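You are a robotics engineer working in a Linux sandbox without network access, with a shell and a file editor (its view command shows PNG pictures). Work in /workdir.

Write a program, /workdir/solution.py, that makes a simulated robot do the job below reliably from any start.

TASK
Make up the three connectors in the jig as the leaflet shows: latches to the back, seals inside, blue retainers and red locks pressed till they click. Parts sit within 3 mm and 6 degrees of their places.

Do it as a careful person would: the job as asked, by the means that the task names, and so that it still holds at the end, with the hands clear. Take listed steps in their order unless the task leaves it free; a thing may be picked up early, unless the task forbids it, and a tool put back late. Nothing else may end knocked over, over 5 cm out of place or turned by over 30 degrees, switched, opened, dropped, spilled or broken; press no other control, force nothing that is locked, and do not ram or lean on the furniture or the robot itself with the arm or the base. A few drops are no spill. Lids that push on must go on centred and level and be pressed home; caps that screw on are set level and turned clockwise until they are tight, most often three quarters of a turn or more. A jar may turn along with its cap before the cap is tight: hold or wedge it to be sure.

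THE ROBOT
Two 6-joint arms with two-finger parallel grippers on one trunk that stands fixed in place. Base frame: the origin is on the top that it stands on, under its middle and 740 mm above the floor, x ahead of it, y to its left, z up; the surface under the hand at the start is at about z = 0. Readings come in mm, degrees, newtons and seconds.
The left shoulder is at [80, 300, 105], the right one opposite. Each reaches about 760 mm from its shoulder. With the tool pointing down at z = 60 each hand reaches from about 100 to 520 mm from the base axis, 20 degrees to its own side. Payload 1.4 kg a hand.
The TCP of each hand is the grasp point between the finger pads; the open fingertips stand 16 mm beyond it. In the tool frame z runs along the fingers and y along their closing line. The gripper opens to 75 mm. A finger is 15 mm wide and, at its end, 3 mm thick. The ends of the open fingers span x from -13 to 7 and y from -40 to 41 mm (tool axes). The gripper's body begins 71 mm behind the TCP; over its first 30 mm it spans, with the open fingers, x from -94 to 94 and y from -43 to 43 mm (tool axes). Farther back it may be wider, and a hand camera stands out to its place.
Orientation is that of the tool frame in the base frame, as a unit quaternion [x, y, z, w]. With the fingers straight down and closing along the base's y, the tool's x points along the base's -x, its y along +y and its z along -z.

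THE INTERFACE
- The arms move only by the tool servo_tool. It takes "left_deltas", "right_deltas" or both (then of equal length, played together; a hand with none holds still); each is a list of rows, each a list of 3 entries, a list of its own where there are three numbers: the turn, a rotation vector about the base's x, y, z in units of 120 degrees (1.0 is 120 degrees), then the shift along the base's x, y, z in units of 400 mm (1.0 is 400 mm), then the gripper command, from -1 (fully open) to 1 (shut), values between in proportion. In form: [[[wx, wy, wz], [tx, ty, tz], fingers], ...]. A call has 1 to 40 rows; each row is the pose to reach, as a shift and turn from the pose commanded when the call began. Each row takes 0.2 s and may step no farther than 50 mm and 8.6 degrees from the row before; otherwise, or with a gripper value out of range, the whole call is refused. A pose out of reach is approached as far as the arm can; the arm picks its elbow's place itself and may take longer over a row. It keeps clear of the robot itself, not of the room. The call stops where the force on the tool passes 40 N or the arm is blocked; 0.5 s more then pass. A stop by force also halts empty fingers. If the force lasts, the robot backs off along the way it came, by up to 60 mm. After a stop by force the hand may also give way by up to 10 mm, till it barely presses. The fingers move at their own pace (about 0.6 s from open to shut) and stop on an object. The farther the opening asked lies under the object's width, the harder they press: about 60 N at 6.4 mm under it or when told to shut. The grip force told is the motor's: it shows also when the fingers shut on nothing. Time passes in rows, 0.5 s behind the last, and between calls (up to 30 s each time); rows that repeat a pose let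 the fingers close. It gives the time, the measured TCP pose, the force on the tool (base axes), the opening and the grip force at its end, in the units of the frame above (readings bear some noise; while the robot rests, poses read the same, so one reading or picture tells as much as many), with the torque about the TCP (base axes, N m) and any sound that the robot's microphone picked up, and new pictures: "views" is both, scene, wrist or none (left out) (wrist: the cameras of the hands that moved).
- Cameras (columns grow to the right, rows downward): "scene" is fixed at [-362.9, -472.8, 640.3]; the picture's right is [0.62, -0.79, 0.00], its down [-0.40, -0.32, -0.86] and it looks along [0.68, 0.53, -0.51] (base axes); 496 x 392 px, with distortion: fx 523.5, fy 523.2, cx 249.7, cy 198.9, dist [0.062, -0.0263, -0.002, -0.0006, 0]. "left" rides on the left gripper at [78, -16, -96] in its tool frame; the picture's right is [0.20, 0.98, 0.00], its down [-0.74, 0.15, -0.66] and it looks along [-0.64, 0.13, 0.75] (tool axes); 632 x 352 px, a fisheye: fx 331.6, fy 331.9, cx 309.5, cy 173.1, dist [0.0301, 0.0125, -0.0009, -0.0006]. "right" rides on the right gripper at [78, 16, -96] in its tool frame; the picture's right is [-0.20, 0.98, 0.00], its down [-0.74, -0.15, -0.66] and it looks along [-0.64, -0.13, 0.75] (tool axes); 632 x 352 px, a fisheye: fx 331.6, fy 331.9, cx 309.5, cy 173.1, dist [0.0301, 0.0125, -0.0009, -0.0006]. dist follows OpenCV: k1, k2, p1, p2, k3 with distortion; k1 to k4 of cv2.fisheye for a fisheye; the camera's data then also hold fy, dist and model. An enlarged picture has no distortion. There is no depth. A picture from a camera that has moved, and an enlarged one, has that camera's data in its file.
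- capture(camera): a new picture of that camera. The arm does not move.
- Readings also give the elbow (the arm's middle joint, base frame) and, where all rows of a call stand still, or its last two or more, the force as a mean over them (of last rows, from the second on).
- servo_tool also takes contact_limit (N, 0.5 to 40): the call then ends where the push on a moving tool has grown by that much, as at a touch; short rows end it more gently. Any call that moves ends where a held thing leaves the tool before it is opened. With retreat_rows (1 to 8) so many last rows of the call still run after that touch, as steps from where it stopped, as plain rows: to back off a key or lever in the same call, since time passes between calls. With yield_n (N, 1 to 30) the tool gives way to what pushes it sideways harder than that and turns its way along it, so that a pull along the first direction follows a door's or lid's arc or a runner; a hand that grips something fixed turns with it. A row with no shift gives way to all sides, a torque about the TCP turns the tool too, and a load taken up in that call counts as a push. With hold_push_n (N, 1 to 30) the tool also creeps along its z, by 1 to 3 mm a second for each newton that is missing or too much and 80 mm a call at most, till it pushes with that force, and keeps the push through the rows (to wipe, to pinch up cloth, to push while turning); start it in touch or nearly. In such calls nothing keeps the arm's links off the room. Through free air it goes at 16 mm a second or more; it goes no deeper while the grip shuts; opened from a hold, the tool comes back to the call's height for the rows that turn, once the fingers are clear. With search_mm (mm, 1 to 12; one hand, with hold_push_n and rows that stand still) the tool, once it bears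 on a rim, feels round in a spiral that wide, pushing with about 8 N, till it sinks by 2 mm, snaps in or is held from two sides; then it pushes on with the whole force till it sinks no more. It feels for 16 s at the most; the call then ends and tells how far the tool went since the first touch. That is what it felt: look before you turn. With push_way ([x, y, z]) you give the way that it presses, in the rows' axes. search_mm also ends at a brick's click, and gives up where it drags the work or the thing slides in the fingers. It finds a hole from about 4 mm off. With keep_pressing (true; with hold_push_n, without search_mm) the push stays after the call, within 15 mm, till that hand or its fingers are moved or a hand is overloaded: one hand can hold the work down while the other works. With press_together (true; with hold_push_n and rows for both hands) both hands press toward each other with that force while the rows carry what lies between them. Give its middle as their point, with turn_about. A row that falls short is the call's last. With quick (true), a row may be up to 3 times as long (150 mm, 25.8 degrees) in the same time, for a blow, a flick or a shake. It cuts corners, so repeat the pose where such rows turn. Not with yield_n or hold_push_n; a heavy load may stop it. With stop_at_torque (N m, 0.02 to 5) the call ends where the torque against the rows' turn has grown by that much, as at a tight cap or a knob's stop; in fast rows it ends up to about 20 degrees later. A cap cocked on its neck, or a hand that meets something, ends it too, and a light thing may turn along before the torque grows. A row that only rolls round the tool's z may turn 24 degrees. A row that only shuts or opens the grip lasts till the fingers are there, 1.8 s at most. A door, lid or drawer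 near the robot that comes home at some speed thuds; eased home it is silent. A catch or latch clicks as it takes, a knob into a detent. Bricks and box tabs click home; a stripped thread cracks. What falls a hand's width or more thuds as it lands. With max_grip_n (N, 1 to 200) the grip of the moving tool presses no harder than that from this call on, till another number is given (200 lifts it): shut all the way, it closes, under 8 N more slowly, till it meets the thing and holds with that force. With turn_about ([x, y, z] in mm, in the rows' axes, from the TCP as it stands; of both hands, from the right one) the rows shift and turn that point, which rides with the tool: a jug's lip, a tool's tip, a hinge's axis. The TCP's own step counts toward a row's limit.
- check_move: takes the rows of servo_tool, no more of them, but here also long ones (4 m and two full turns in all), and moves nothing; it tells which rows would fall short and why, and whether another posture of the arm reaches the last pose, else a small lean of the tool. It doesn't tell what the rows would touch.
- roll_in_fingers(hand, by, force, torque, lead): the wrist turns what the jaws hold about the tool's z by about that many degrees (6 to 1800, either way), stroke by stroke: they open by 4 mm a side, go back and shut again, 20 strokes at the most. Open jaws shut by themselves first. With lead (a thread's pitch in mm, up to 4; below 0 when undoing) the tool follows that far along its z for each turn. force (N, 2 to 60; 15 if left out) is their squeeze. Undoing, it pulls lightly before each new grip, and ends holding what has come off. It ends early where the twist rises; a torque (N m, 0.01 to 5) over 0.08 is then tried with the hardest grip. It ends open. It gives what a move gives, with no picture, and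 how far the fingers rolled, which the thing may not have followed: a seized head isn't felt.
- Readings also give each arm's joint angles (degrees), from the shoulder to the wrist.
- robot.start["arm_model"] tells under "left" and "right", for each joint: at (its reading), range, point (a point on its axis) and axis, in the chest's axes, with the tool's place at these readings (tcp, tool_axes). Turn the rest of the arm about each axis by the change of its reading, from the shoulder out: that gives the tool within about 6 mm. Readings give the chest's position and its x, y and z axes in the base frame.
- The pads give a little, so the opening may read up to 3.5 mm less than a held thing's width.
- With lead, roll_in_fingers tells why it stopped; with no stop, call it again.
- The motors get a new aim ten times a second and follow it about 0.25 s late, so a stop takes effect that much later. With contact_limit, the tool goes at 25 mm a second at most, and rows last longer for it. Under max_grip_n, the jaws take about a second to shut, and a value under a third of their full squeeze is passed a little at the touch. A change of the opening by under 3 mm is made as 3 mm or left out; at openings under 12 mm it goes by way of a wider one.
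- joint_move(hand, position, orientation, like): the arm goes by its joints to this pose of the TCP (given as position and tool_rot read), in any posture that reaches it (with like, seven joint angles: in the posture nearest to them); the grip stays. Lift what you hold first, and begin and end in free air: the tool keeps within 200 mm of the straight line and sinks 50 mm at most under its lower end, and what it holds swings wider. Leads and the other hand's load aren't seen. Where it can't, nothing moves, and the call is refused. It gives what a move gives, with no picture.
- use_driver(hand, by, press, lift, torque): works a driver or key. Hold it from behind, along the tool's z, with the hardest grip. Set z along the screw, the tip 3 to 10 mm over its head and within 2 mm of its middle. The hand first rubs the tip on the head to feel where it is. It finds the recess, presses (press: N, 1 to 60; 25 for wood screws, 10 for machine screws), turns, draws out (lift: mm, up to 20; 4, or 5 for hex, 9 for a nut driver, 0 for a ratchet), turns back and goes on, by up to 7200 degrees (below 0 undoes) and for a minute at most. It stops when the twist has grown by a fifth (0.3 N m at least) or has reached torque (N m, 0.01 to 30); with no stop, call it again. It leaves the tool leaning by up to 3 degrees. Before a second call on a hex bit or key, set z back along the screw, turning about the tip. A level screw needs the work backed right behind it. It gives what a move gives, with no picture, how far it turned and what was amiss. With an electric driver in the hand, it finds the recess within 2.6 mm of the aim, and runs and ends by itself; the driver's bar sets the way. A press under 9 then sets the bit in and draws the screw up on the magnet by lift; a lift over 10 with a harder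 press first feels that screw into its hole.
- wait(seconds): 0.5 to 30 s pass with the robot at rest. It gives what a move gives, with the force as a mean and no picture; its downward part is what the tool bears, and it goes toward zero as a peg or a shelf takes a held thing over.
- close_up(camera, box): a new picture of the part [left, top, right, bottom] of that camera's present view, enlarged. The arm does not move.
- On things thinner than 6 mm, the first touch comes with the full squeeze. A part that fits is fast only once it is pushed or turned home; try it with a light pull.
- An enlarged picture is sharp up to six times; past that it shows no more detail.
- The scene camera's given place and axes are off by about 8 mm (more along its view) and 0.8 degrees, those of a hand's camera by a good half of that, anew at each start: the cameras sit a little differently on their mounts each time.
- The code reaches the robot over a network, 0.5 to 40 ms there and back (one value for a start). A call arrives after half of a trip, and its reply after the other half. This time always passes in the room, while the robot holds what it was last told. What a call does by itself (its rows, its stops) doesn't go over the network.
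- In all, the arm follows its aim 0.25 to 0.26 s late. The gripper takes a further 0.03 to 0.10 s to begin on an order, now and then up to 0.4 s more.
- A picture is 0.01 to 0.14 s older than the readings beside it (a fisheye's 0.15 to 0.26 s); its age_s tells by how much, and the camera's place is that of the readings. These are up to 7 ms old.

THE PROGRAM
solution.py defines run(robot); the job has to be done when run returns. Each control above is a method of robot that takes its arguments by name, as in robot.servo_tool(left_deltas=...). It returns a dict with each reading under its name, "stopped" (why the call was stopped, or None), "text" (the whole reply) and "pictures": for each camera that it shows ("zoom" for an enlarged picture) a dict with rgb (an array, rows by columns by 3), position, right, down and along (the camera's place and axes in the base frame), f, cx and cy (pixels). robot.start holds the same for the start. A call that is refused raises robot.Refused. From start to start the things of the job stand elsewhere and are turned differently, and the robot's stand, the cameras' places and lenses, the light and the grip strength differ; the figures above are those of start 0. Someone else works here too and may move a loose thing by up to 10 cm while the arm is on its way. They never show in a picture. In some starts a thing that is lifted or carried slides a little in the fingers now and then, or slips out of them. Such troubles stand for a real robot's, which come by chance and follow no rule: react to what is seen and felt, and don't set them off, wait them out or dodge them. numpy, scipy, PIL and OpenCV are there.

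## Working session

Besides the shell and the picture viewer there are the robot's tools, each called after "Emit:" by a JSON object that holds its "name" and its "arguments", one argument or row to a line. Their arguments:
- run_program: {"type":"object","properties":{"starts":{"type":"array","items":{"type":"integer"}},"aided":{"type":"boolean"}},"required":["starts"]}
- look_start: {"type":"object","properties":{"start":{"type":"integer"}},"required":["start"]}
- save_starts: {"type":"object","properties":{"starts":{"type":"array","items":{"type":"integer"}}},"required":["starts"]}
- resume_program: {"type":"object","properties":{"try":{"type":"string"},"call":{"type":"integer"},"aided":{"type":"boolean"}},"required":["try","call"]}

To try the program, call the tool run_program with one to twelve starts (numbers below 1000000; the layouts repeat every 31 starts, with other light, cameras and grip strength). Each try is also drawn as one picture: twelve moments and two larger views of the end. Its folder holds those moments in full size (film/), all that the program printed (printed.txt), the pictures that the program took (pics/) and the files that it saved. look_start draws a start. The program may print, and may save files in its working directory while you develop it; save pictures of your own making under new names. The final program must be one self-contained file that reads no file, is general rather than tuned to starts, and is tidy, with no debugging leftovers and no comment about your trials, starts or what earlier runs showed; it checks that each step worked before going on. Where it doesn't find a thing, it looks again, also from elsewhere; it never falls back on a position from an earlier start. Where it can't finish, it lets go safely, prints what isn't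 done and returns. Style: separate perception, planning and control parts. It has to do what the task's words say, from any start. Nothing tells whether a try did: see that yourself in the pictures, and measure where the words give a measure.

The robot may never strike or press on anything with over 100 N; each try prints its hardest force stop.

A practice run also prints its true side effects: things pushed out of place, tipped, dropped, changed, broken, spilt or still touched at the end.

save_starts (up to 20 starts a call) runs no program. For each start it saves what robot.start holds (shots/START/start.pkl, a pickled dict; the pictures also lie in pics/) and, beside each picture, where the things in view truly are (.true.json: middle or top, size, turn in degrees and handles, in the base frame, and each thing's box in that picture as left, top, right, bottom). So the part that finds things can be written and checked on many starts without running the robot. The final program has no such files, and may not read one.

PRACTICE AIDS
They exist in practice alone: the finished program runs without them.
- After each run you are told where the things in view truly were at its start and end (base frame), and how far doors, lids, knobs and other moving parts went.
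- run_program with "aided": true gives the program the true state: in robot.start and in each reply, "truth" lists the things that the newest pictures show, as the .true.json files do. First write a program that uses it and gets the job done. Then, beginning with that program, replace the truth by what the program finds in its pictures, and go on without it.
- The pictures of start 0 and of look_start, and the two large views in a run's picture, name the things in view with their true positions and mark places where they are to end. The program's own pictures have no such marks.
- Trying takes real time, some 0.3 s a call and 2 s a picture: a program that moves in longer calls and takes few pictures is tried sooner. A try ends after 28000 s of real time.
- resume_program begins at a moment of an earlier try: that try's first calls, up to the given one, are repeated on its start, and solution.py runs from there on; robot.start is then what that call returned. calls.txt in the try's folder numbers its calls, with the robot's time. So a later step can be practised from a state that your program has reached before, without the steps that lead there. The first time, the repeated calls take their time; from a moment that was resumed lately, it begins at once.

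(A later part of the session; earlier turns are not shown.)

```bash
cd /workdir; cat dev/p5_plan.py
```

```text
class ArmModel:
    """An arm as it truly is: its chain, its stand, the offsets of its joint readings and its camera's mount."""

    def __init__(self, start, hand):
        self.chain = Chain(start, hand)
        self.base = self.chain.points[0]
        self.given_mount = inverse(read_tool(start, hand)) @ View(start["pictures"][hand]).frame
        self.mount = self.camera_on_hand = self.given_mount
        self.offsets, self.stand = np.zeros(6), np.eye(4)

    def camera(self, joints):
        return self.stand @ self.chain.forward(joints + self.offsets) @ self.mount

    def hand(self, joints):
        return self.camera(joints) @ inverse(self.camera_on_hand)

    def solve(self, hand, seed=None, margin=4.0):
        """The joint readings that put the fingers at a pose, at least a margin within their limits."""
        tool = inverse(self.stand) @ hand @ self.camera_on_hand @ inverse(self.mount)
        wrist = apply(tool, WRIST) - self.base
        if np.hypot(*wrist[:2]) < 60 or length(wrist) > 610:
            return None
        if seed is None:
            roll = wrap(heading(tool[:3, 1]) - 90 - heading(wrist))
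            seed = np.array([-heading(wrist) * self.chain.mirror, 20, 110, 50, 90, roll * self.chain.mirror])
        joints = self.chain.solve(tool, seed + self.offsets)
        if joints is None:
            return None
        joints = wrap(joints - self.offsets)
        return joints if self.freedom(joints) >= margin else None

    def freedom(self, joints):
        return float(np.minimum(joints - self.chain.limits[:, 0], self.chain.limits[:, 1] - joints).min())

    def balls(self, joints, opening, load=()):
        """Balls (x, y, z, radius) that cover the hand, the points of its load and the links from the elbow on."""
        links = self.stand @ self.chain.links(joints + self.offsets)
        hand = links[-1] @ self.chain.tool @ self.mount @ inverse(self.camera_on_hand)
        points = np.einsum("jab,jb->ja", links[:, :3, :3], self.chain.points) + links[:, :3, 3]
        limb = np.vstack([np.linspace(points[2], points[3], 6), points[4:], apply(hand, WRIST * (1, 1, 0.7))])
        local = np.vstack([hand_balls(round(opening)), *(np.r_[point, 0.0] for point in load)])
        return np.vstack([np.c_[apply(hand, local[:, :3]), local[:, 3]], np.c_[limb, np.full(len(limb), 46.0)]])


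def read_tool(reply, hand):
    return pose(reply[hand + "_position"], Rotation.from_quat(reply[hand + "_tool_rot"]).as_matrix())


def calibrate(model, sightings, jig, fixed):
    """Fit the joint offsets, the mount and the stand to sightings (joints, the jig in the camera's frame).

    Returns the jig's pose, which is fitted too unless it is fixed, and each sighting's misfit in mm.
    """
    def unpack(values):
        model.offsets = values[:6]
        model.mount = nudged(model.camera_on_hand, values[6:9], values[9:12], FINGERTIP)
        model.stand = nudged(np.eye(4), values[12:15], (*values[15:17], 0), model.base)
        return pose((*(jig[:2, 3] + values[17:19]), PLATE_TOP), turn(Z, heading(jig[:3, 0]) + values[19]))

    def misfits(frame):
        return np.array([np.concatenate(difference(model.camera(joints) @ seen, frame)) * (1, 1, 1, 2.5, 2.5, 2.5)
                         for joints, seen in sightings])

    spread = np.r_[1.0, 1.0, 1.0, 3.0, 3.0, 5.0, np.full(3, 1.5), np.full(3, 0.6), 3.0, 3.0, 2.0, 0.6, 0.6,
                   np.array([40, 40, 10]) * (0.005 if fixed else 1)]
    result = least_squares(lambda values: np.r_[misfits(unpack(values)).ravel() / 0.6, values / spread],
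                           np.zeros(20), loss="soft_l1", f_scale=2.0)
    frame = unpack(result.x)
    return jig if fixed else frame, np.linalg.norm(misfits(frame), axis=1)


@lru_cache(maxsize=None)
def hand_balls(opening):
    """Balls on the fingers, the gripper's body and the camera, in the hand's frame."""
    balls = []
    for z in (15, 12, 9, 6, 2, -3, -9, -16, -25, -36, -48, -58):
        far = np.interp(-z, (-15, -2, 36, 54, 62), (-5, -16, -42, -75, -105))
        thick, radius = np.interp(-z, (-15, 11, 62), (2.5, 7.3, 29)), 1.0 + (15 - z) * 0.07
        for x in np.linspace(far + 0.5, 6.5, 2 + int((7 - far) / (3 + 2 * radius))):
            balls += [(x, side * (opening / 2 + y), z, radius) for side in (-1, 1) for y in (1.0, thick - 0.5)]
    balls += [(x, y, -82, 17) for x in range(-90, 1, 18) for y in (-32, -11, 11, 32)]
    balls += [(x, y, -100, 27) for x in (25, 55, 80) for y in (-20, 20)]
    return np.array(balls)


class Obstacles:
    """The table top and a set of boxes."""

    def __init__(self, placed, balls):
        boxes = [(frame @ pose((low + high) / 2), (high - low) / 2) for blocks, frame in placed for low, high in blocks]
        boxes += [(pose(ball[:3]), np.full(3, 0.85 * ball[3])) for ball in balls]
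        self.centres = np.array([frame[:3, 3] for frame, _ in boxes])
        self.rots = np.array([frame[:3, :3] for frame, _ in boxes])
        self.halves = np.array([half for _, half in boxes])

    def distances(self, points, which=slice(None)):
        beyond = np.abs((points[None] - self.centres[which, None]) @ self.rots[which]) - self.halves[which, None]
        return np.linalg.norm(np.maximum(beyond, 0), axis=2) + np.minimum(beyond.max(axis=2), 0)

    def clearance(self, balls, table=True):
        """The smallest gap that the balls leave, up to 30 mm."""
        near = self.distances(balls[::8, :3]).min(axis=1) < 130
        gaps = self.distances(balls[:, :3], near) - balls[:, 3]
        return float(min(gaps.min(initial=30.0), (balls[:, 2] - balls[:, 3]).min() if table else 30.0))


def joint_line(start, goal, step=2.0):
    return list(np.linspace(start, goal, 2 + int(np.abs(goal - start).max() / step)))


def folded(swing):
    """The joints of a posture with the hand high up and near its own base."""
    return np.array([swing, -18.0, 113.0, 83.0, 90.0, 0.0])


LOOKOUTS = {"sideways": (-18, 113, 83, 90, -70), "backways": (-18, 113, 83, 90, 70),
            "ahead": (-12, 95, 83, 90, 0), "far": (12, 72, 83, 90, 0)}      # the joints after the first


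def routes(model, start, goal, clearance, rng, margin=14.0):
    """Yield lists of postures from start to goal between which the arm stays clear."""
    def ladder(joints):
        """The postures straight above one, as far up as that gains room."""
        rungs, gaps = [joints], [clearance(joints)]
        while len(rungs) < 10 and min(gaps[0], 3) - 1 < gaps[-1] < margin + 6:
            above = model.solve(nudged(model.hand(rungs[-1]), 10 * Z), rungs[-1], margin=1)
            if above is None:
                break
            rungs.append(above)
            gaps.append(clearance(above))
        return rungs[:1 + int(np.argmax(np.array(gaps) - 0.5 * np.arange(len(gaps))))]

    def free(joints):
        needs = [least + 0.3 * np.abs(joints - end).max() for least, end in zip(margins, ends)]
        return clearance(joints) >= min(margin, *needs)

    def drawn_in(joints, share):
        return joints + share * (folded(joints[0]) - joints) * (1, 1, 1, 1, 1, 0)

    up, down = [start], [goal]
    for attempt in range(-1, 200):
        if attempt == 0:
            up, down = ladder(start), ladder(goal)
        if attempt <= 0:
            ends = up[-1], down[-1]
            margins = [min(margin, clearance(end) - 1.0) for end in ends]
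        shares = [(0, 0.2, 0.5, 1)[max(attempt, 0)]] * 2 if attempt < 4 else rng.uniform(0, 1, 2)
        vias = [drawn_in(end, share) for end, share in zip(ends, shares)]
        if attempt >= 4:
            cruise = rng.uniform((0, -22, -15, -25, -10, -110), (0, 10, 22, 3, 10, 110))
            vias[1:1] = [folded(end[0] + rng.uniform(-25, 25)) + cruise for end in ends][:attempt % 3]
        route = [ends[0], *vias, ends[1]]
        if all(map(free, vias)) and all(free(joints) for a, b in zip(route, route[1:]) for joints in joint_line(a, b, 2.5)):
            yield up[1:] + vias + down[::-1]


def viewpoints(model, target, distances, clearance, rng, count, margin):
    """Random clear postures from which the camera sees a point beyond the fingertips."""
    postures = []
    for _ in range(60 * count):
        rot = turn(rng.normal(0, 14, 3) * (1, 1, 0), 1.0) @ turn(Z, rng.uniform(0, 360)) @ DOWN
        sight = model.camera_on_hand[:3, :3] @ unit(np.array([rng.uniform(-0.15, 0.15), -0.27, 1.0]))
        origin = target - rot @ (model.camera_on_hand[:3, 3] + sight * rng.uniform(*distances))
        joints = model.solve(pose(origin, rot))
        if joints is not None and clearance(joints) >= margin:
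            postures.append(joints)
            if len(postures) == count:
                break
    return postures


class Scene:
    """What is known of the work place. A part is named by its kind and size."""

    def __init__(self, bases):
        self.fixed = [(ROBOT_STAND, np.eye(4))] + [(ARM_FOOT, pose((*base[:2], 0))) for base in bases]
        self.bases, self.jig, self.leaflet = bases, None, None
        self.parts, self.seated, self.spots = {}, set(), []

    def enter(self, part, frame):
        """Note a loose part. One that was taken for it before is then of another size."""
        shape = shape_of(part)
        for other in [other for other in self.parts if other[0] == part[0] and other not in self.seated]:
            if length(apply(self.parts[other], shape_of(other).middle) - apply(frame, shape.middle)) < 9:
                del self.parts[other]
        spare = [(part[0], size) for size in range(3) if (part[0], size) not in self.parts]
        if part in self.parts and spare:
            self.parts[min(spare, key=lambda other: abs(other[1] - part[1]))] = self.parts[part]
        self.parts[part] = frame

    def things(self, skip=None):
        fixtures = [(shape, frame) for shape, frame in ((JIG, self.jig), (LEAFLET, self.leaflet)) if frame is not None]
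        return fixtures + [(shape_of(part), frame) for part, frame in self.parts.items() if part != skip]

    def obstacles(self, balls, skip=None):
        return Obstacles(self.fixed + [(shape.blocks, frame) for shape, frame in self.things(skip)], balls)

    def landing(self, eye, place):
        """Where a part would be that lies on the first thing in the line of sight to a place."""
        points = np.linspace(place + (eye - place) * (75 - place[2]) / (eye[2] - place[2]), place, 36)
        things = Obstacles([(shape.blocks, frame) for shape, frame in self.things()], ())
        near = things.distances(points).min(axis=0) < min(place[2], 12) - 1
        return points[near.argmax()] if near.any() else place

    def receiver(self, part):
        """The shape and pose of what takes a part."""
        housing = ("housing", part[1])
        return (JIG, self.jig) if part == housing else (shape_of(housing), self.parts[housing])

    def seat(self, part):
        return self.receiver(part)[1] @ seat_in_receiver(part)


class Grasp:
    """The hand's pose in a part's frame, the width between the fingers there, and what speaks against it."""

    def __init__(self, rot, on_part, on_hand, width, cost, spare=14):
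        self.frame = pose(on_part - rot @ on_hand, rot)
        self.width, self.opening, self.cost = width, width + spare, cost + 1.5 * (14 - spare)


def tumbles_needed(kind, up):
    """How many quarter turns a part is from an attitude in which it can be taken to be put in."""
    return int(up[2] < 1 and up[1] == 0) if kind == "lock" else 1 - int(up[2])


def grasps(part, frame, to_insert):
    """The ways to take a part that lies at a pose, either to insert it or only to move it."""
    kind, shape, up, found = part[0], shape_of(part), upward(frame), []
    if to_insert and tumbles_needed(kind, up):
        return found
    for closing, spare in product((X, -X, Y, -Y, Z, -Z), (14, 8)):
        if closing @ up:
            continue
        rot, width = np.array([np.cross(up, closing), closing, -up]).T, (shape.high - shape.low) @ np.abs(closing)
        point = CORES[kind] + closing * ((shape.middle - CORES[kind]) @ closing)
        point = point - up * min(4.0, point @ up - (shape.points @ up).min() - 2.5)
        cost = 0 if closing[0] else 10
        if not to_insert:
            found += [Grasp(rot @ turn(Y, tilt), point, (0.5 - np.sign(tilt) * 4.5, 0, 16), width, cost + abs(tilt), spare)
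                      for tilt in (0, 10, -10, 20, -20, 33, -33)]
        elif kind == "lock" and rot[2, 0] < 0:
            found += [Grasp(rot @ turn(Y, tilt), LOCK_HEAD, (-1.5, 0, 13.2), width, 28 - tilt, spare) for tilt in (28, 20)]
        elif closing[0] and up[2] or kind == "housing":
            point[2] = {"housing": 22.0, "seal": 5.2, "retainer": PLUG + 1.5, "lock": LOCK_HEAD[2] - 3}[kind]
            found.append(Grasp(rot, point, (0.5, 0, 16), width, cost, spare))
    return found


def next_attitudes(part, frame, grasp):
    """The attitudes in which a part may be let go from a grasp: level, or tipped toward a better face."""
    level, needed = levelled(frame[:3, :3]), tumbles_needed(part[0], upward(frame))
    if not needed:
        return [level]
    tilt = np.sign(grasp.frame[:3, 0] @ upward(frame))
    turned = [level @ turn(grasp.frame[:3, 1], -tilt * angle) for angle in ((90, 82) if part[0] == "housing" else (90, 75, 62))]
    up = upward(turned[0])
    return turned if (up[1] != 0 if part[0] == "lock" else tumbles_needed(part[0], up) < needed) else []


def twins(part):
    """The turns of a part that make no difference to it."""
    return [np.eye(4)] if part[0] == "housing" else [np.eye(4), pose(rot=turn(Z, 180))]


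class Access:
    """Judges poses of one hand.

    permits tells whether the robot would take the arm through some postures; failures are poses that went wrong.
    """

    def __init__(self, model, obstacles, permits, failures):
        self.model, self.obstacles, self.permits, self.failures = model, obstacles, permits, failures

    def discomfort(self, hand, opening, lift=LIFT, tolerance=0.0):
        """How awkward it is to come straight down to a pose of the hand; infinite where that can't be done."""
        joints, cost = None, 0.0
        for height, least in ((0, 0.5), (lift / 3, 1.0), (lift, 3.0)):
            joints = self.model.solve(nudged(hand, height * Z), joints, margin=2.5 - tolerance)
            if joints is None:
                return np.inf
            balls = self.model.balls(joints, opening)
            gap = self.obstacles.clearance(balls, table=False)
            if gap < least - tolerance or (balls[:, 2] - balls[:, 3] * np.where(balls[:, 3] > 3, 1.2, -1)).min() < -2 * tolerance:
                return np.inf
            cost = max(cost, 8 * max(0, 3 - gap) + 1.5 * max(0, 12 - self.model.freedom(joints)))
        inward = (self.model.base - hand[:3, 3]) * (1, 1, 0)
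        if near_body(hand[:3, 3], [self.model.base]) and not tolerance:
            way = [self.model.solve(nudged(hand, height * Z + 3 * unit(inward)), joints, 0) for height in (lift, lift / 2, -2)]
            if any(joints is None for joints in way) or not self.permits(way, opening):
                return np.inf
        cost += 45 * sum(max(map(length, difference(hand, failure))) < 15 for failure in self.failures)
        return cost + 0.1 * max(0, length(inward) - 350) + 0.1 * max(0, 210 - length(inward))

    def blindness(self, hand, points):
        """The share of some points that things hide from the camera, at a pose of the hand."""
        rays = unit(apply(hand, self.model.camera_on_hand[:3, 3]) - points)
        along = points[:, None] + rays[:, None] * np.arange(6, 90, 6)[:, None]
        return float((self.obstacles.distances(along.reshape(-1, 3)).min(axis=0).reshape(len(points), -1) < 0).any(axis=1).mean())


def near_body(point, bases):
    return length(point[:2]) < 190 or min(length((point - base)[:2]) for base in bases) < 215


def cheapest(plans):
    """Of plans that each begin with their cost: the rest of the best one, or None."""
    plans = [plan for plan in plans if np.isfinite(plan[0])]
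    return min(plans, key=lambda plan: plan[0])[1:] if plans else None


def plan_fetch(scene, part, accesses):
    """Choose the arm and the grasp for a part, and where to set it down first if it can't go straight in."""
    frame, seat, shape, known = scene.parts[part], scene.seat(part), shape_of(part), {}

    def at(name, place, grasp):
        key = name, grasp.opening, tuple((place @ grasp.frame).round(1).ravel())
        if key not in known:
            known[key] = accesses[name].discomfort(place @ grasp.frame, grasp.opening)
            if place is frame and np.isfinite(known[key]):
                known[key] += 60 * accesses[name].blindness(place @ grasp.frame, apply(place, shape.points)) ** 2
        return known[key]

    def ways_in(place):
        for name, grasp in product(accesses, grasps(part, place, True)):
            upright = grasps(part, seat, True)[0] if part[0] == "lock" else grasp
            cost = min(at(name, nudged(seat, 12 * Z) @ twin, upright) for twin in twins(part))
            if np.isfinite(cost):
                yield cost + grasp.cost + at(name, place, grasp), name, grasp

    def onward(place):
        if tumbles_needed(part[0], upward(place)):
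            return 0
        return min([60] + [way[0] for way in ways_in(resting(shape, levelled(place[:3, :3]), apply(place, shape.middle)))])

    def detour(spot):
        return 30 + 0.03 * (length(spot - frame[:3, 3]) + length(spot - seat[:3, 3]))

    def least():
        return min((plan[0] for plan in plans), default=np.inf)

    plans, lifts = [(*way, None) for way in ways_in(frame)], []
    for name, grasp in product(accesses, grasps(part, frame, False)) if least() > 30 else ():
        attitudes = next_attitudes(part, frame, grasp)
        if attitudes and (len(attitudes) == 1 or abs(grasp.frame[:3, 0] @ upward(frame)) > 0.3):
            bonus = 0 if len(attitudes) == 1 else 100 * abs(grasp.frame[:3, 0] @ upward(frame))
            lifts.append((at(name, frame, grasp) + grasp.cost - bonus, name, grasp, attitudes))
    lifts = sorted((lift for lift in lifts if np.isfinite(lift[0])), key=lambda lift: lift[0])[:6]
    for spot in sorted(free_spots(scene, accesses[lifts[0][1]]), key=detour) if lifts else ():
        if least() < detour(spot) + lifts[0][0] + 20:
            break
        for (cost, name, grasp, attitudes), yaw in product(lifts, range(0, 360, 30)):
            for shortfall, rot in enumerate(attitudes):
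                place = clear_of_table(resting(shape, turn(Z, yaw) @ rot, spot), grasp.frame)
                total = cost + detour(spot) + 5 * shortfall
                if total < least() and total + at(name, place, grasp) < least():
                    plans.append((total + at(name, place, grasp) + 2 * onward(place), name, grasp, place))
    return cheapest(plans)


def touch_pose(part, frame, rot):
    """The pose of the hand, turned so, whose shut fingers rest on top of a part, and the point that touches."""
    shape, up = shape_of(part), upward(frame)
    top = CORES[part[0]] + up * ((shape.points - CORES[part[0]]) @ up).max()
    tip = np.array([1.5 + np.clip(-40 * rot[2, 0], -5.5, 5.5), 0, 16])
    return pose(apply(frame, top) - rot @ tip, rot), tip


def plan_drag(scene, part, accesses):
    """Choose the arm, the turn of its hand and the shift by which a fingertip draws a part into the open."""
    shape, frame, shifts = shape_of(part), scene.parts[part], []
    index, share = shape.samples(3.0)
    points = apply(frame, shape.a[index] + (shape.b - shape.a)[index] * share[:, None]) + 2.5 * Z
    obstacles = scene.obstacles((), part)
    for way in (turn(Z, angle) @ X for angle in range(0, 360, 15)):
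        gaps = [obstacles.distances(points + way * distance).min() for distance in range(0, 65, 4)]
        for count in (6, 11, 16):
            end = points.mean(axis=0) + way * 4 * count
            nearest = min(length((end - base)[:2]) for base in scene.bases)
            cramped = max(0, 190 - length(end[:2])) + max(0, 215 - nearest) + max(0, nearest - 380)
            scraping = max(0, min(gaps[0], 2) - min(gaps[:count + 1]))
            shifts.append((20 * scraping + 3 * max(0, 14 - gaps[count]) + 0.5 * cramped + 0.4 * count, way * 4 * count))
    shifts, touches, plans = sorted(shifts, key=lambda shift: shift[0])[:8], [], []
    for (name, access), yaw, tilt, roll in product(accesses.items(), range(0, 360, 30), (0, 20, -20, 35, -35), (0, 20, -20)):
        hand = touch_pose(part, frame, turn(Z, yaw) @ DOWN @ turn(Y, tilt) @ turn(X, roll))[0]
        touches.append((access.discomfort(hand, 0, tolerance=1e-6) + 0.5 * np.hypot(tilt, roll), name, hand))
    for cost, name, hand in sorted((touch for touch in touches if np.isfinite(touch[0])), key=lambda touch: touch[0])[:40]:
        access = accesses[name]
        if len(plans) < 24 and np.isfinite(access.discomfort(hand, 0)):
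            cost += 40 * access.blindness(hand, apply(frame, shape.points))
            for drawback, shift in shifts:
                way = max(access.discomfort(nudged(hand, share * shift), 0, tolerance=1e-6) for share in (0.3, 0.6, 1))
                plans += [(cost + drawback + way, name, hand[:3, :3], shift)] if np.isfinite(way) else []
    return cheapest(plans)


def free_spots(scene, access):
    return [spot for spot in scene.spots
            if access.obstacles.distances(spot[None] + 10 * Z).min() > 45 and not near_body(spot, scene.bases)]


def clear_of_table(place, hand_on_part):
    """A held part's pose, raised as far as the fingertips need."""
    return nudged(place, max(0, 1.5 - apply(place @ hand_on_part, TIP_CORNERS)[:, 2].min()) * Z)


def lock_angle(held):
    """By how much a held lock's tongue points away from the fingers' line, toward the camera."""
    return float(np.degrees(np.arctan2(-held[0, 2], -held[2, 2])))


def swung(held, angle):
    """A lock's pose in the hand once it is swung to an angle. Its head creeps between the pads meanwhile."""
    change = angle - lock_angle(held)
    return nudged(held, 0.07 * change * X, change * Y, apply(held, LOCK_HEAD))


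def swing_pose(edge, held, tilt, gap=0.0):
    """The hand's pose, tilted so, that has a held lock's tongue at an edge, whose y points away from the plate."""
    rot = turn(X, tilt) @ turn(Z, 90) @ DOWN
    return edge @ pose(np.array([0, gap + 1.75, -7.5]) - rot @ held[:3, 3], rot)


def plan_swing(scene, part, held, access, opening):
    """Choose where on the edge of the jig's plate a lock is swung, and the hand's tilt at the outset."""
    angle, plans = lock_angle(held), []
    loose = [apply(frame, shape_of(other).middle) for other, frame in scene.parts.items() if other not in scene.seated | {part}]
    for x, (y, yaw) in product(np.linspace(-105, 115, 12), ((PLATE_BACK, 0), (PLATE_FRONT, 180))):
        edge = scene.jig @ pose((x, y, 0), turn(Z, yaw))
        crowding = sum(max(0, 50 - length(middle - apply(edge, 12 * Y))) for middle in loose)
        cost = crowding + 0.02 * abs(x - NESTS[part[1]]) + access.discomfort(swing_pose(edge, swung(held, 0), 0, -2), opening, 25)
        for tilt in {float(np.clip(angle - lean, 0, 25)) for lean in (37, 50, 90)} if np.isfinite(cost) else ():
            outset = access.discomfort(swing_pose(edge, held, tilt, 4), opening, 25)
            plans.append((cost + outset - 0.4 * tilt, edge, tilt))
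    return cheapest(plans)


def plan_parking(scene, part, held, hand, access, opening):
    """A free place on the table for a held part, on the face that is nearest to being down."""
    shape, rot, plans = shape_of(part), levelled((hand @ held)[:3, :3]), []
    for spot in sorted(free_spots(scene, access), key=lambda spot: length(spot - hand[:3, 3])):
        for yaw in range(-180, 180, 30) if len(plans) < 40 else ():
            place = clear_of_table(resting(shape, turn(Z, yaw) @ rot, spot), inverse(held))
            cost = access.discomfort(place @ inverse(held), opening + 12) + 0.05 * (length(spot - hand[:3, 3]) + abs(yaw))
            plans += [(cost, place)] if np.isfinite(cost) else []
    return cheapest(plans)
```

```bash
cd /workdir; cat dev/p6_arm.py dev/p7_bench.py
```

```text
# ========================================================================================= control

class Trouble(Exception):
    """A step did not go as planned."""


class Arm:
    """Moves one arm along paths of joint readings, and takes its camera's pictures."""
    STIFFNESS = np.array([80.0, 80.0, 80.0, 10.0, 10.0, 10.0])      # N m per radian
    LAG = np.array([0.25, 0.48, 0.40, 0.42, 0.47, 0.44])            # how far friction holds a joint back
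    EASE = (0.3, 0.55, 0.75, 0.88, 0.95, 1.0)

    def __init__(self, robot, name):
        self.robot, self.name = robot, name
        self.model = ArmModel(robot.start, name)
        self.chain = self.model.chain
        self.lens = View(robot.start["pictures"][name])
        self.clicks, self.failures = 0, []
        self.read(robot.start)
        self.aim, self.lead, self.synced = self.joints, np.zeros(6), False
        self.grip, self.gains, self.calibrated = -1.0, 1.0, False

    def read(self, reply):
        self.reply, self.opening = reply, reply[self.name + "_width"]
        self.clicks += any(word in str(reply.get("heard", "")) for word in ("snap", "click"))
        angles = np.array(reply[self.name + "_joint angles"])[Chain.JOINTS]
        finer = self.chain.solve(read_tool(reply, self.name), angles)
        self.joints = angles if finer is None else finer

    @property
    def hand(self):
        return self.model.hand(self.joints)

    def sync(self):
        """Make the commanded pose a known one. The hand has to be in free air."""
        tool = self.chain.forward(self.joints)
        quaternion = Rotation.from_matrix(tool[:3, :3]).as_quat()
        try:
            reply = self.robot.joint_move(hand=self.name, position=tool[:3, 3].tolist(), orientation=quaternion.tolist(),
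                                          like=np.insert(self.joints, 2, 0.0).tolist())
        except self.robot.Refused:
            return
        self.aim, self.synced = self.joints, True
        self.read(reply)

    def rows(self, aims, grip):
        """The aims as the robot's rows. Each turn is taken the way round that follows from the one before."""
        origin, last, rows = self.chain.forward(self.aim), np.zeros(3), []
        for aim in aims:
            shift, spin = difference(self.chain.forward(aim), origin)
            last = min((spin, spin - 360 * unit(spin), spin + 360 * unit(spin)), key=lambda other: length(other - last))
            rows.append([(last / 120).tolist(), (shift / 400).tolist(), grip])
        return {self.name + "_deltas": rows}

    def allows(self, route, grip):
        """Whether the robot would go through the postures without meeting itself or a joint's end."""
        aims = [aim for a, b in zip([self.aim] + route, route) for aim in joint_line(a, b, 6.0)[1:]]
        picks = np.unique(np.linspace(0, len(aims) - 1, 40).round().astype(int))
        try:
            return "fall short" not in self.robot.check_move(**self.rows([aims[i] for i in picks], grip))["text"]
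        except self.robot.Refused:
            return False

    def permits(self, postures, opening):
        """Whether the robot would go through the postures, coming from above."""
        above = [np.r_[folded(joints[0])[:5], joints[5]] for joints in (self.aim, postures[0])]
        return self.allows(above + postures, 1 - min(opening, 75) / 37.5)

    def play(self, aims, hold=1, **options):
        """Command the joints through the aims, one row to each unless they lie far apart."""
        aims = [row for a, b in zip([self.aim] + aims, aims) for row in self.rows_between(a, b, 1.1)] + [aims[-1]] * hold
        for first in range(0, len(aims), 22):
            batch = aims[first:first + 22]
            self.read(self.robot.servo_tool(**self.rows(batch, self.grip), **options))
            self.aim = batch[-1]
            if self.reply["stopped"] or "out of reach" in self.reply["text"]:
                self.aim, self.synced = self.joints, False
                raise Trouble(f"the {self.name} arm was stopped: {self.reply['stopped'] or 'out of reach'}")

    def follow(self, path, pace=1.0, **options):
        """Move through postures, with each joint's aim ahead of it by its lag."""
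        aims, last = [self.aim], self.joints
        for joints in path:
            self.lead = np.where(np.abs(joints - last) > 0.12, self.LAG * np.sign(joints - last), self.lead)
            aims += self.rows_between(aims[-1], joints + self.lead, pace)
            last = joints
        self.play(aims[1:], **options)

    def rows_between(self, start, goal, pace):
        tools = [self.chain.forward(joints) for joints in np.linspace(start, goal, 5)]
        size = max(max(length(shift) / 36, length(spin) / 7) for shift, spin in map(difference, tools[1:], tools))
        return list(np.linspace(start, goal, 2 + int(4 * size / pace))[1:])

    def reach(self, hand, seed=None):
        joints = self.model.solve(hand, self.joints if seed is None else seed, margin=0.5)
        if joints is None:
            raise Trouble(f"a pose is out of the {self.name} arm's reach")
        return joints

    def slide(self, hand, step=8.0, **options):
        """Move the fingers along a straight line."""
        start = self.hand
        shift, spin = difference(hand, start)
        path = [self.joints]
        for share in np.linspace(0, 1, 2 + int(max(length(shift), 2 * length(spin)) / step))[1:]:
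            path.append(self.reach(nudged(start, share * shift, share * spin), path[-1]))
        self.follow(path[1:], **options)

    def settle(self, hand, point, tolerance=0.6, way=-Z, tries=4):
        """Ease the hand down to a pose, till a point of it lies within the tolerance, sideways.

        Friction leaves a joint at a known lag only after a fair move, so each joint takes a run-up.
        """
        goal = self.reach(hand)
        travel = goal - self.reach(nudged(hand, -12 * way), goal)
        signs = np.where(np.abs(travel) > 0.3, np.sign(travel), (1, 1, 1, 1, 1, 1))
        if abs(travel[4]) <= 0.3:
            swing = self.chain.jacobian(goal)[1][:3]
            signs[4] = -signs[0] * np.sign(swing[:, 0] @ swing[:, 4])
        travel = signs * np.maximum(np.abs(travel), 1.8)
        self.lead = self.LAG * signs
        for _ in range(tries):
            run_up = self.rows_between(self.aim, goal - travel, 0.6) + [goal - travel]
            self.play(run_up + [goal + self.lead - (1 - share) * travel for share in self.EASE])
            miss = apply(hand, point) - apply(self.hand, point)
            if length(np.cross(miss, way)) < tolerance and abs(miss @ way) < 1.2:
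                break
            self.lead = self.lead + 0.6 * (goal - self.joints)

    def descend(self, hand):
        """Go on down from a settled pose, in one smooth move."""
        start, goal = self.aim, self.reach(hand) + self.lead
        count = max(4, int(length(hand[:3, 3] - self.hand[:3, 3]) / 3.5))
        shares = 1 - np.linspace(1, 0, count + 1)[1:] ** 1.5
        self.play([start + share * (goal - start) for share in shares])

    def push(self, hand, point, force):
        """Aim at a pose, and so far beyond it that a point of the hand presses with a force (a vector, in N)."""
        joints = self.reach(hand)
        jacobian = self.chain.jacobian(joints)[1]
        lever = hand[:3, :3] @ point
        torques = (np.degrees(jacobian[:3].T @ force) + jacobian[3:].T @ np.cross(lever, force)) / 1000
        self.play(self.rows_between(self.aim, joints + self.lead + np.degrees(torques / self.STIFFNESS), 0.15))

    def over(self, hand, point):
        """How far a point of the hand is above where it would be at a pose."""
        return float(apply(self.hand, point)[2] - apply(hand, point)[2])

    def set_fingers(self, opening, squeeze=200):
        self.grip = float(np.clip(1 - opening / 37.5, -1, 1))
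        self.play([self.aim], hold=6 if squeeze < 200 else 3, max_grip_n=squeeze)

    def view_of(self, picture):
        view = View(picture, gains=self.gains)
        finer = self.chain.solve(view.frame @ inverse(self.model.given_mount), self.joints)
        view.joints = self.joints = self.joints if finer is None else finer
        view.frame = self.model.camera(self.joints)
        view.blockers = [(fingers_shape(self.opening), self.hand, 0.8)]
        return view

    def look(self):
        return self.view_of(self.robot.capture(camera=self.name)["pictures"][self.name])

    def zoom(self, point, radius):
        """An enlarged picture of what lies within a radius of a point."""
        lens = self.lens
        lens.frame = self.model.camera(self.joints)
        half = float(np.clip(radius * lens.scale(point), 30, lens.size.min() / 2 - 1))
        middle = np.clip(lens.project(point)[0], half, lens.size - half - 0.5)
        reply = self.robot.close_up(camera=self.name, box=np.r_[middle - half, middle + half].tolist())
        return self.view_of(reply["pictures"]["zoom"])


class Bench:
    """The two arms at the work place: safe travel, calibration and the search for the parts."""

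    def __init__(self, robot):
        self.arms = {name: Arm(robot, name) for name in ("left", "right")}
        self.scene = Scene([arm.model.base for arm in self.arms.values()])
        self.rng = np.random.default_rng(0)

    @property
    def clicks(self):
        return sum(arm.clicks for arm in self.arms.values())

    def other(self, arm):
        return next(other for other in self.arms.values() if other is not arm)

    def obstacles(self, arm, skip=None):
        other = self.other(arm)
        return self.scene.obstacles(other.model.balls(other.joints, 75)[-9:], skip)

    def clearance(self, arm, skip=None, load=(), floor=0.0):
        """A function of the joints: the gap to the obstacles, and to a level that the hand is to stay over."""
        obstacles = self.obstacles(arm, skip)

        def gap(joints):
            balls = arm.model.balls(joints, arm.opening, load)
            return min(obstacles.clearance(balls), (balls[:, 2] - balls[:, 3]).min() - floor)
        return gap

    def access(self, arm, skip=None):
        return Access(arm.model, self.obstacles(arm, skip), arm.permits, arm.failures)

    def travel(self, arm, joints, skip=None, load=(), floor=32.0):
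        if not arm.synced:
            arm.sync()
        for route in routes(arm.model, arm.joints, joints, self.clearance(arm, skip, load, floor), self.rng):
            if arm.allows(route, arm.grip):
                return arm.follow(route, pace=0.7 if len(load) else 1.0)
        raise Trouble(f"no free way for the {arm.name} arm")

    def visit(self, arm, joints, floor=32.0):
        """Go to a posture to look from, if that can be done."""
        try:
            if self.clearance(arm)(joints) > 15 and arm.permits([joints], arm.opening):
                self.travel(arm, joints, floor=floor)
                return True
        except Trouble:
            pass
        return False

    def park(self, arm):
        if np.abs(arm.joints - folded(-35)).max() > 4:
            self.travel(arm, folded(-35))

    def see(self, view, skip=None):
        """Let a view know the things that may hide others in it."""
        view.blockers += [(shape, frame, 0.4) for shape, frame in self.scene.things(skip) if shape is not LEAFLET]
        return view

    def prepare(self):
        """Fold the arms, learn where the fingers are in their cameras, then find the jig and the leaflet."""
        for arm in self.arms.values():
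            arm.sync()
            arm.follow([folded(arm.joints[0])])
            self.find_fingers(arm)
        for arm in self.arms.values():
            views = self.swing(arm, range(100, -81, -30), folded)
            jig = max(map(find_jig, views), key=lambda fit: fit.score * min(fit.support, 90))
            if jig.score > 0.75:
                self.scene.jig = pose((*jig.frame[:2, 3], PLATE_TOP), turn(Z, heading(jig.frame[:3, 0])))
                self.scene.leaflet = find_leaflet(views, self.scene.jig).frame
                self.scene.fixed.append((find_walls(views, self.scene.jig, self.scene.bases), self.scene.jig))
                self.calibrate(arm)
                for view in views:
                    view.frame = arm.model.camera(view.joints)
                    view.blockers = [(view.blockers[0][0], arm.model.hand(view.joints), 0.8)]
                self.scene.leaflet = find_leaflet(views, self.scene.jig).frame
                self.scene.fixed[-1] = find_walls(views, self.scene.jig, self.scene.bases), self.scene.jig
                self.scene.spots = bare_spots(views, self.scene.jig)
                return
            arm.follow([folded(-35)])
        raise Trouble("the jig was not found")

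    def find_fingers(self, arm):
        for swing in (-35, -15, -55, 10):
            arm.follow([folded(swing)])
            view = arm.zoom(apply(arm.hand, FINGERTIP), 56)
            view.frame, view.blockers = arm.model.given_mount, []
            fingers = find_fingers(view, arm.opening)
            if fingers.score > 0.85:
                arm.model.mount = arm.model.camera_on_hand = inverse(fingers.frame) @ view.frame
                arm.gains = colour_gains(view, fingers)
                return
        raise Trouble(f"the {arm.name} camera does not show the fingers")

    def swing(self, arm, swings, posture):
        views = []
        for swing in swings:
            arm.follow([posture(swing)])
            views.append(arm.look())
        return views

    def calibrate(self, arm):
        """Look at the jig from postures that differ widely, and fit the arm's model to what is seen."""
        scene, first = self.scene, not self.other(arm).calibrated
        self.park(self.other(arm))
        farthest = max(300, length(scene.jig[:2, 3] - arm.model.base[:2]) - 150)
        postures = viewpoints(arm.model, scene.jig[:3, 3], (200, farthest), self.clearance(arm, floor=55), self.rng, 40, 28)
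        visited, sightings = [folded(0) + 300], []
        while postures and len(sightings) < 9 and len(visited) < 18:
            postures.sort(key=lambda joints: min(length((joints - old) * (1, 1, 1, 1, 1, 0.5)) for old in visited))
            visited.append(postures.pop())
            if not self.visit(arm, visited[-1], floor=55):
                continue
            fit = find_jig(arm.look()) if len(sightings) < 3 else Fit(JIG, scene.jig, 1.0)
            if fit.score > 0.5:
                view = arm.zoom(apply(fit.frame, JIG.middle), 135)
                view.blockers += [(shape_of(part), fit.frame @ inverse(scene.jig) @ scene.parts[part], 2.0) for part in scene.seated]
                fit = track(view, JIG, fit.frame, 10, (10, 3), depths=(-6, 0, 6))
                if fit.score > 0.85:
                    sightings.append((view.joints, inverse(view.frame) @ fit.frame))
                    scene.jig, misfits = calibrate(arm.model, sightings, scene.jig, not first)
        if len(sightings) < 4 or np.median(misfits) > 3:
            raise Trouble(f"the {arm.name} arm could not be calibrated")
        arm.calibrated = True

    def inspect(self, arm, kinds, farthest, thorough, rejected):
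        """Look for patches of the parts' colours in the camera's view, and enlarge those that are new."""
        scene, wide = self.scene, arm.look()
        for kind in kinds:
            colour, sizes = SHAPES[kind][0].colour, [size for size in range(3) if (kind, size) not in scene.seated]
            alike = {colour} | ({"slate"} if colour == "white" or colour == "blue" and not thorough else set())
            wide.blockers[1:] = [(shape, frame, 0) for shape, frame in scene.things() if shape.colour in alike or shape is LEAFLET]
            hidden = wide.covered(3)
            hidden[int(0.84 * wide.size[1]):] = True
            for place in blobs(wide, colour, 20 if kind == "housing" else 7, (60, 4000), hidden):
                if (length(place - wide.eye) > farthest or not wide.holds(wide.project(place)[0], 8)
                        or sum(length(place - old) < 20 for old in rejected) >= 2
                        or length(place - scene.jig[:3, 3]) > 520 or all((kind, size) in scene.parts for size in sizes)):
                    continue
                view, raised = self.see(arm.zoom(place, 48)), scene.landing(wide.eye, place)
                for leaning, spot in product((False, True)[:1 + thorough], (place, raised)[:1 + (raised[2] > place[2] + 3)]):
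                    fit = identify(view, kind, spot, sizes, spot[2] - place[2], leaning)
                    if convincing(fit):
                        scene.enter((kind, SHAPES[kind].index(fit.shape)), fit.frame)
                        break
                else:
                    rejected.append(place)

    def survey(self, wanted, rounds=None):
        """Search with one arm and then the other, from more and more postures, till the parts are found."""
        def missing():
            return sorted({part[0] for part in wanted if part not in self.scene.parts})

        first, second = sorted(self.arms.values(), key=lambda arm: length(arm.model.base - self.scene.jig[:3, 3]))
        for arm, posture, farthest, thorough in ((first, "sideways", 400, False), (first, "ahead", 480, False),
                                                 (first, "backways", 480, True), (first, "far", 620, True),
                                                 (first, "sideways", 480, True),
                                                 (second, "sideways", 480, False), (second, "ahead", 620, True))[:rounds]:
            rejected = []
            for swing in sorted(range(-90 if arm is first else 10, 111, 25), reverse=arm.joints[0] > 10):
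                if not missing():
                    return
                self.enlist(arm)
                if self.visit(arm, np.r_[swing, LOOKOUTS[posture]]):
                    self.inspect(arm, missing(), farthest, thorough, rejected)

    def enlist(self, arm):
        """Get an arm ready for work, with the other one out of its way."""
        self.park(self.other(arm))
        if not arm.calibrated:
            self.calibrate(arm)
```

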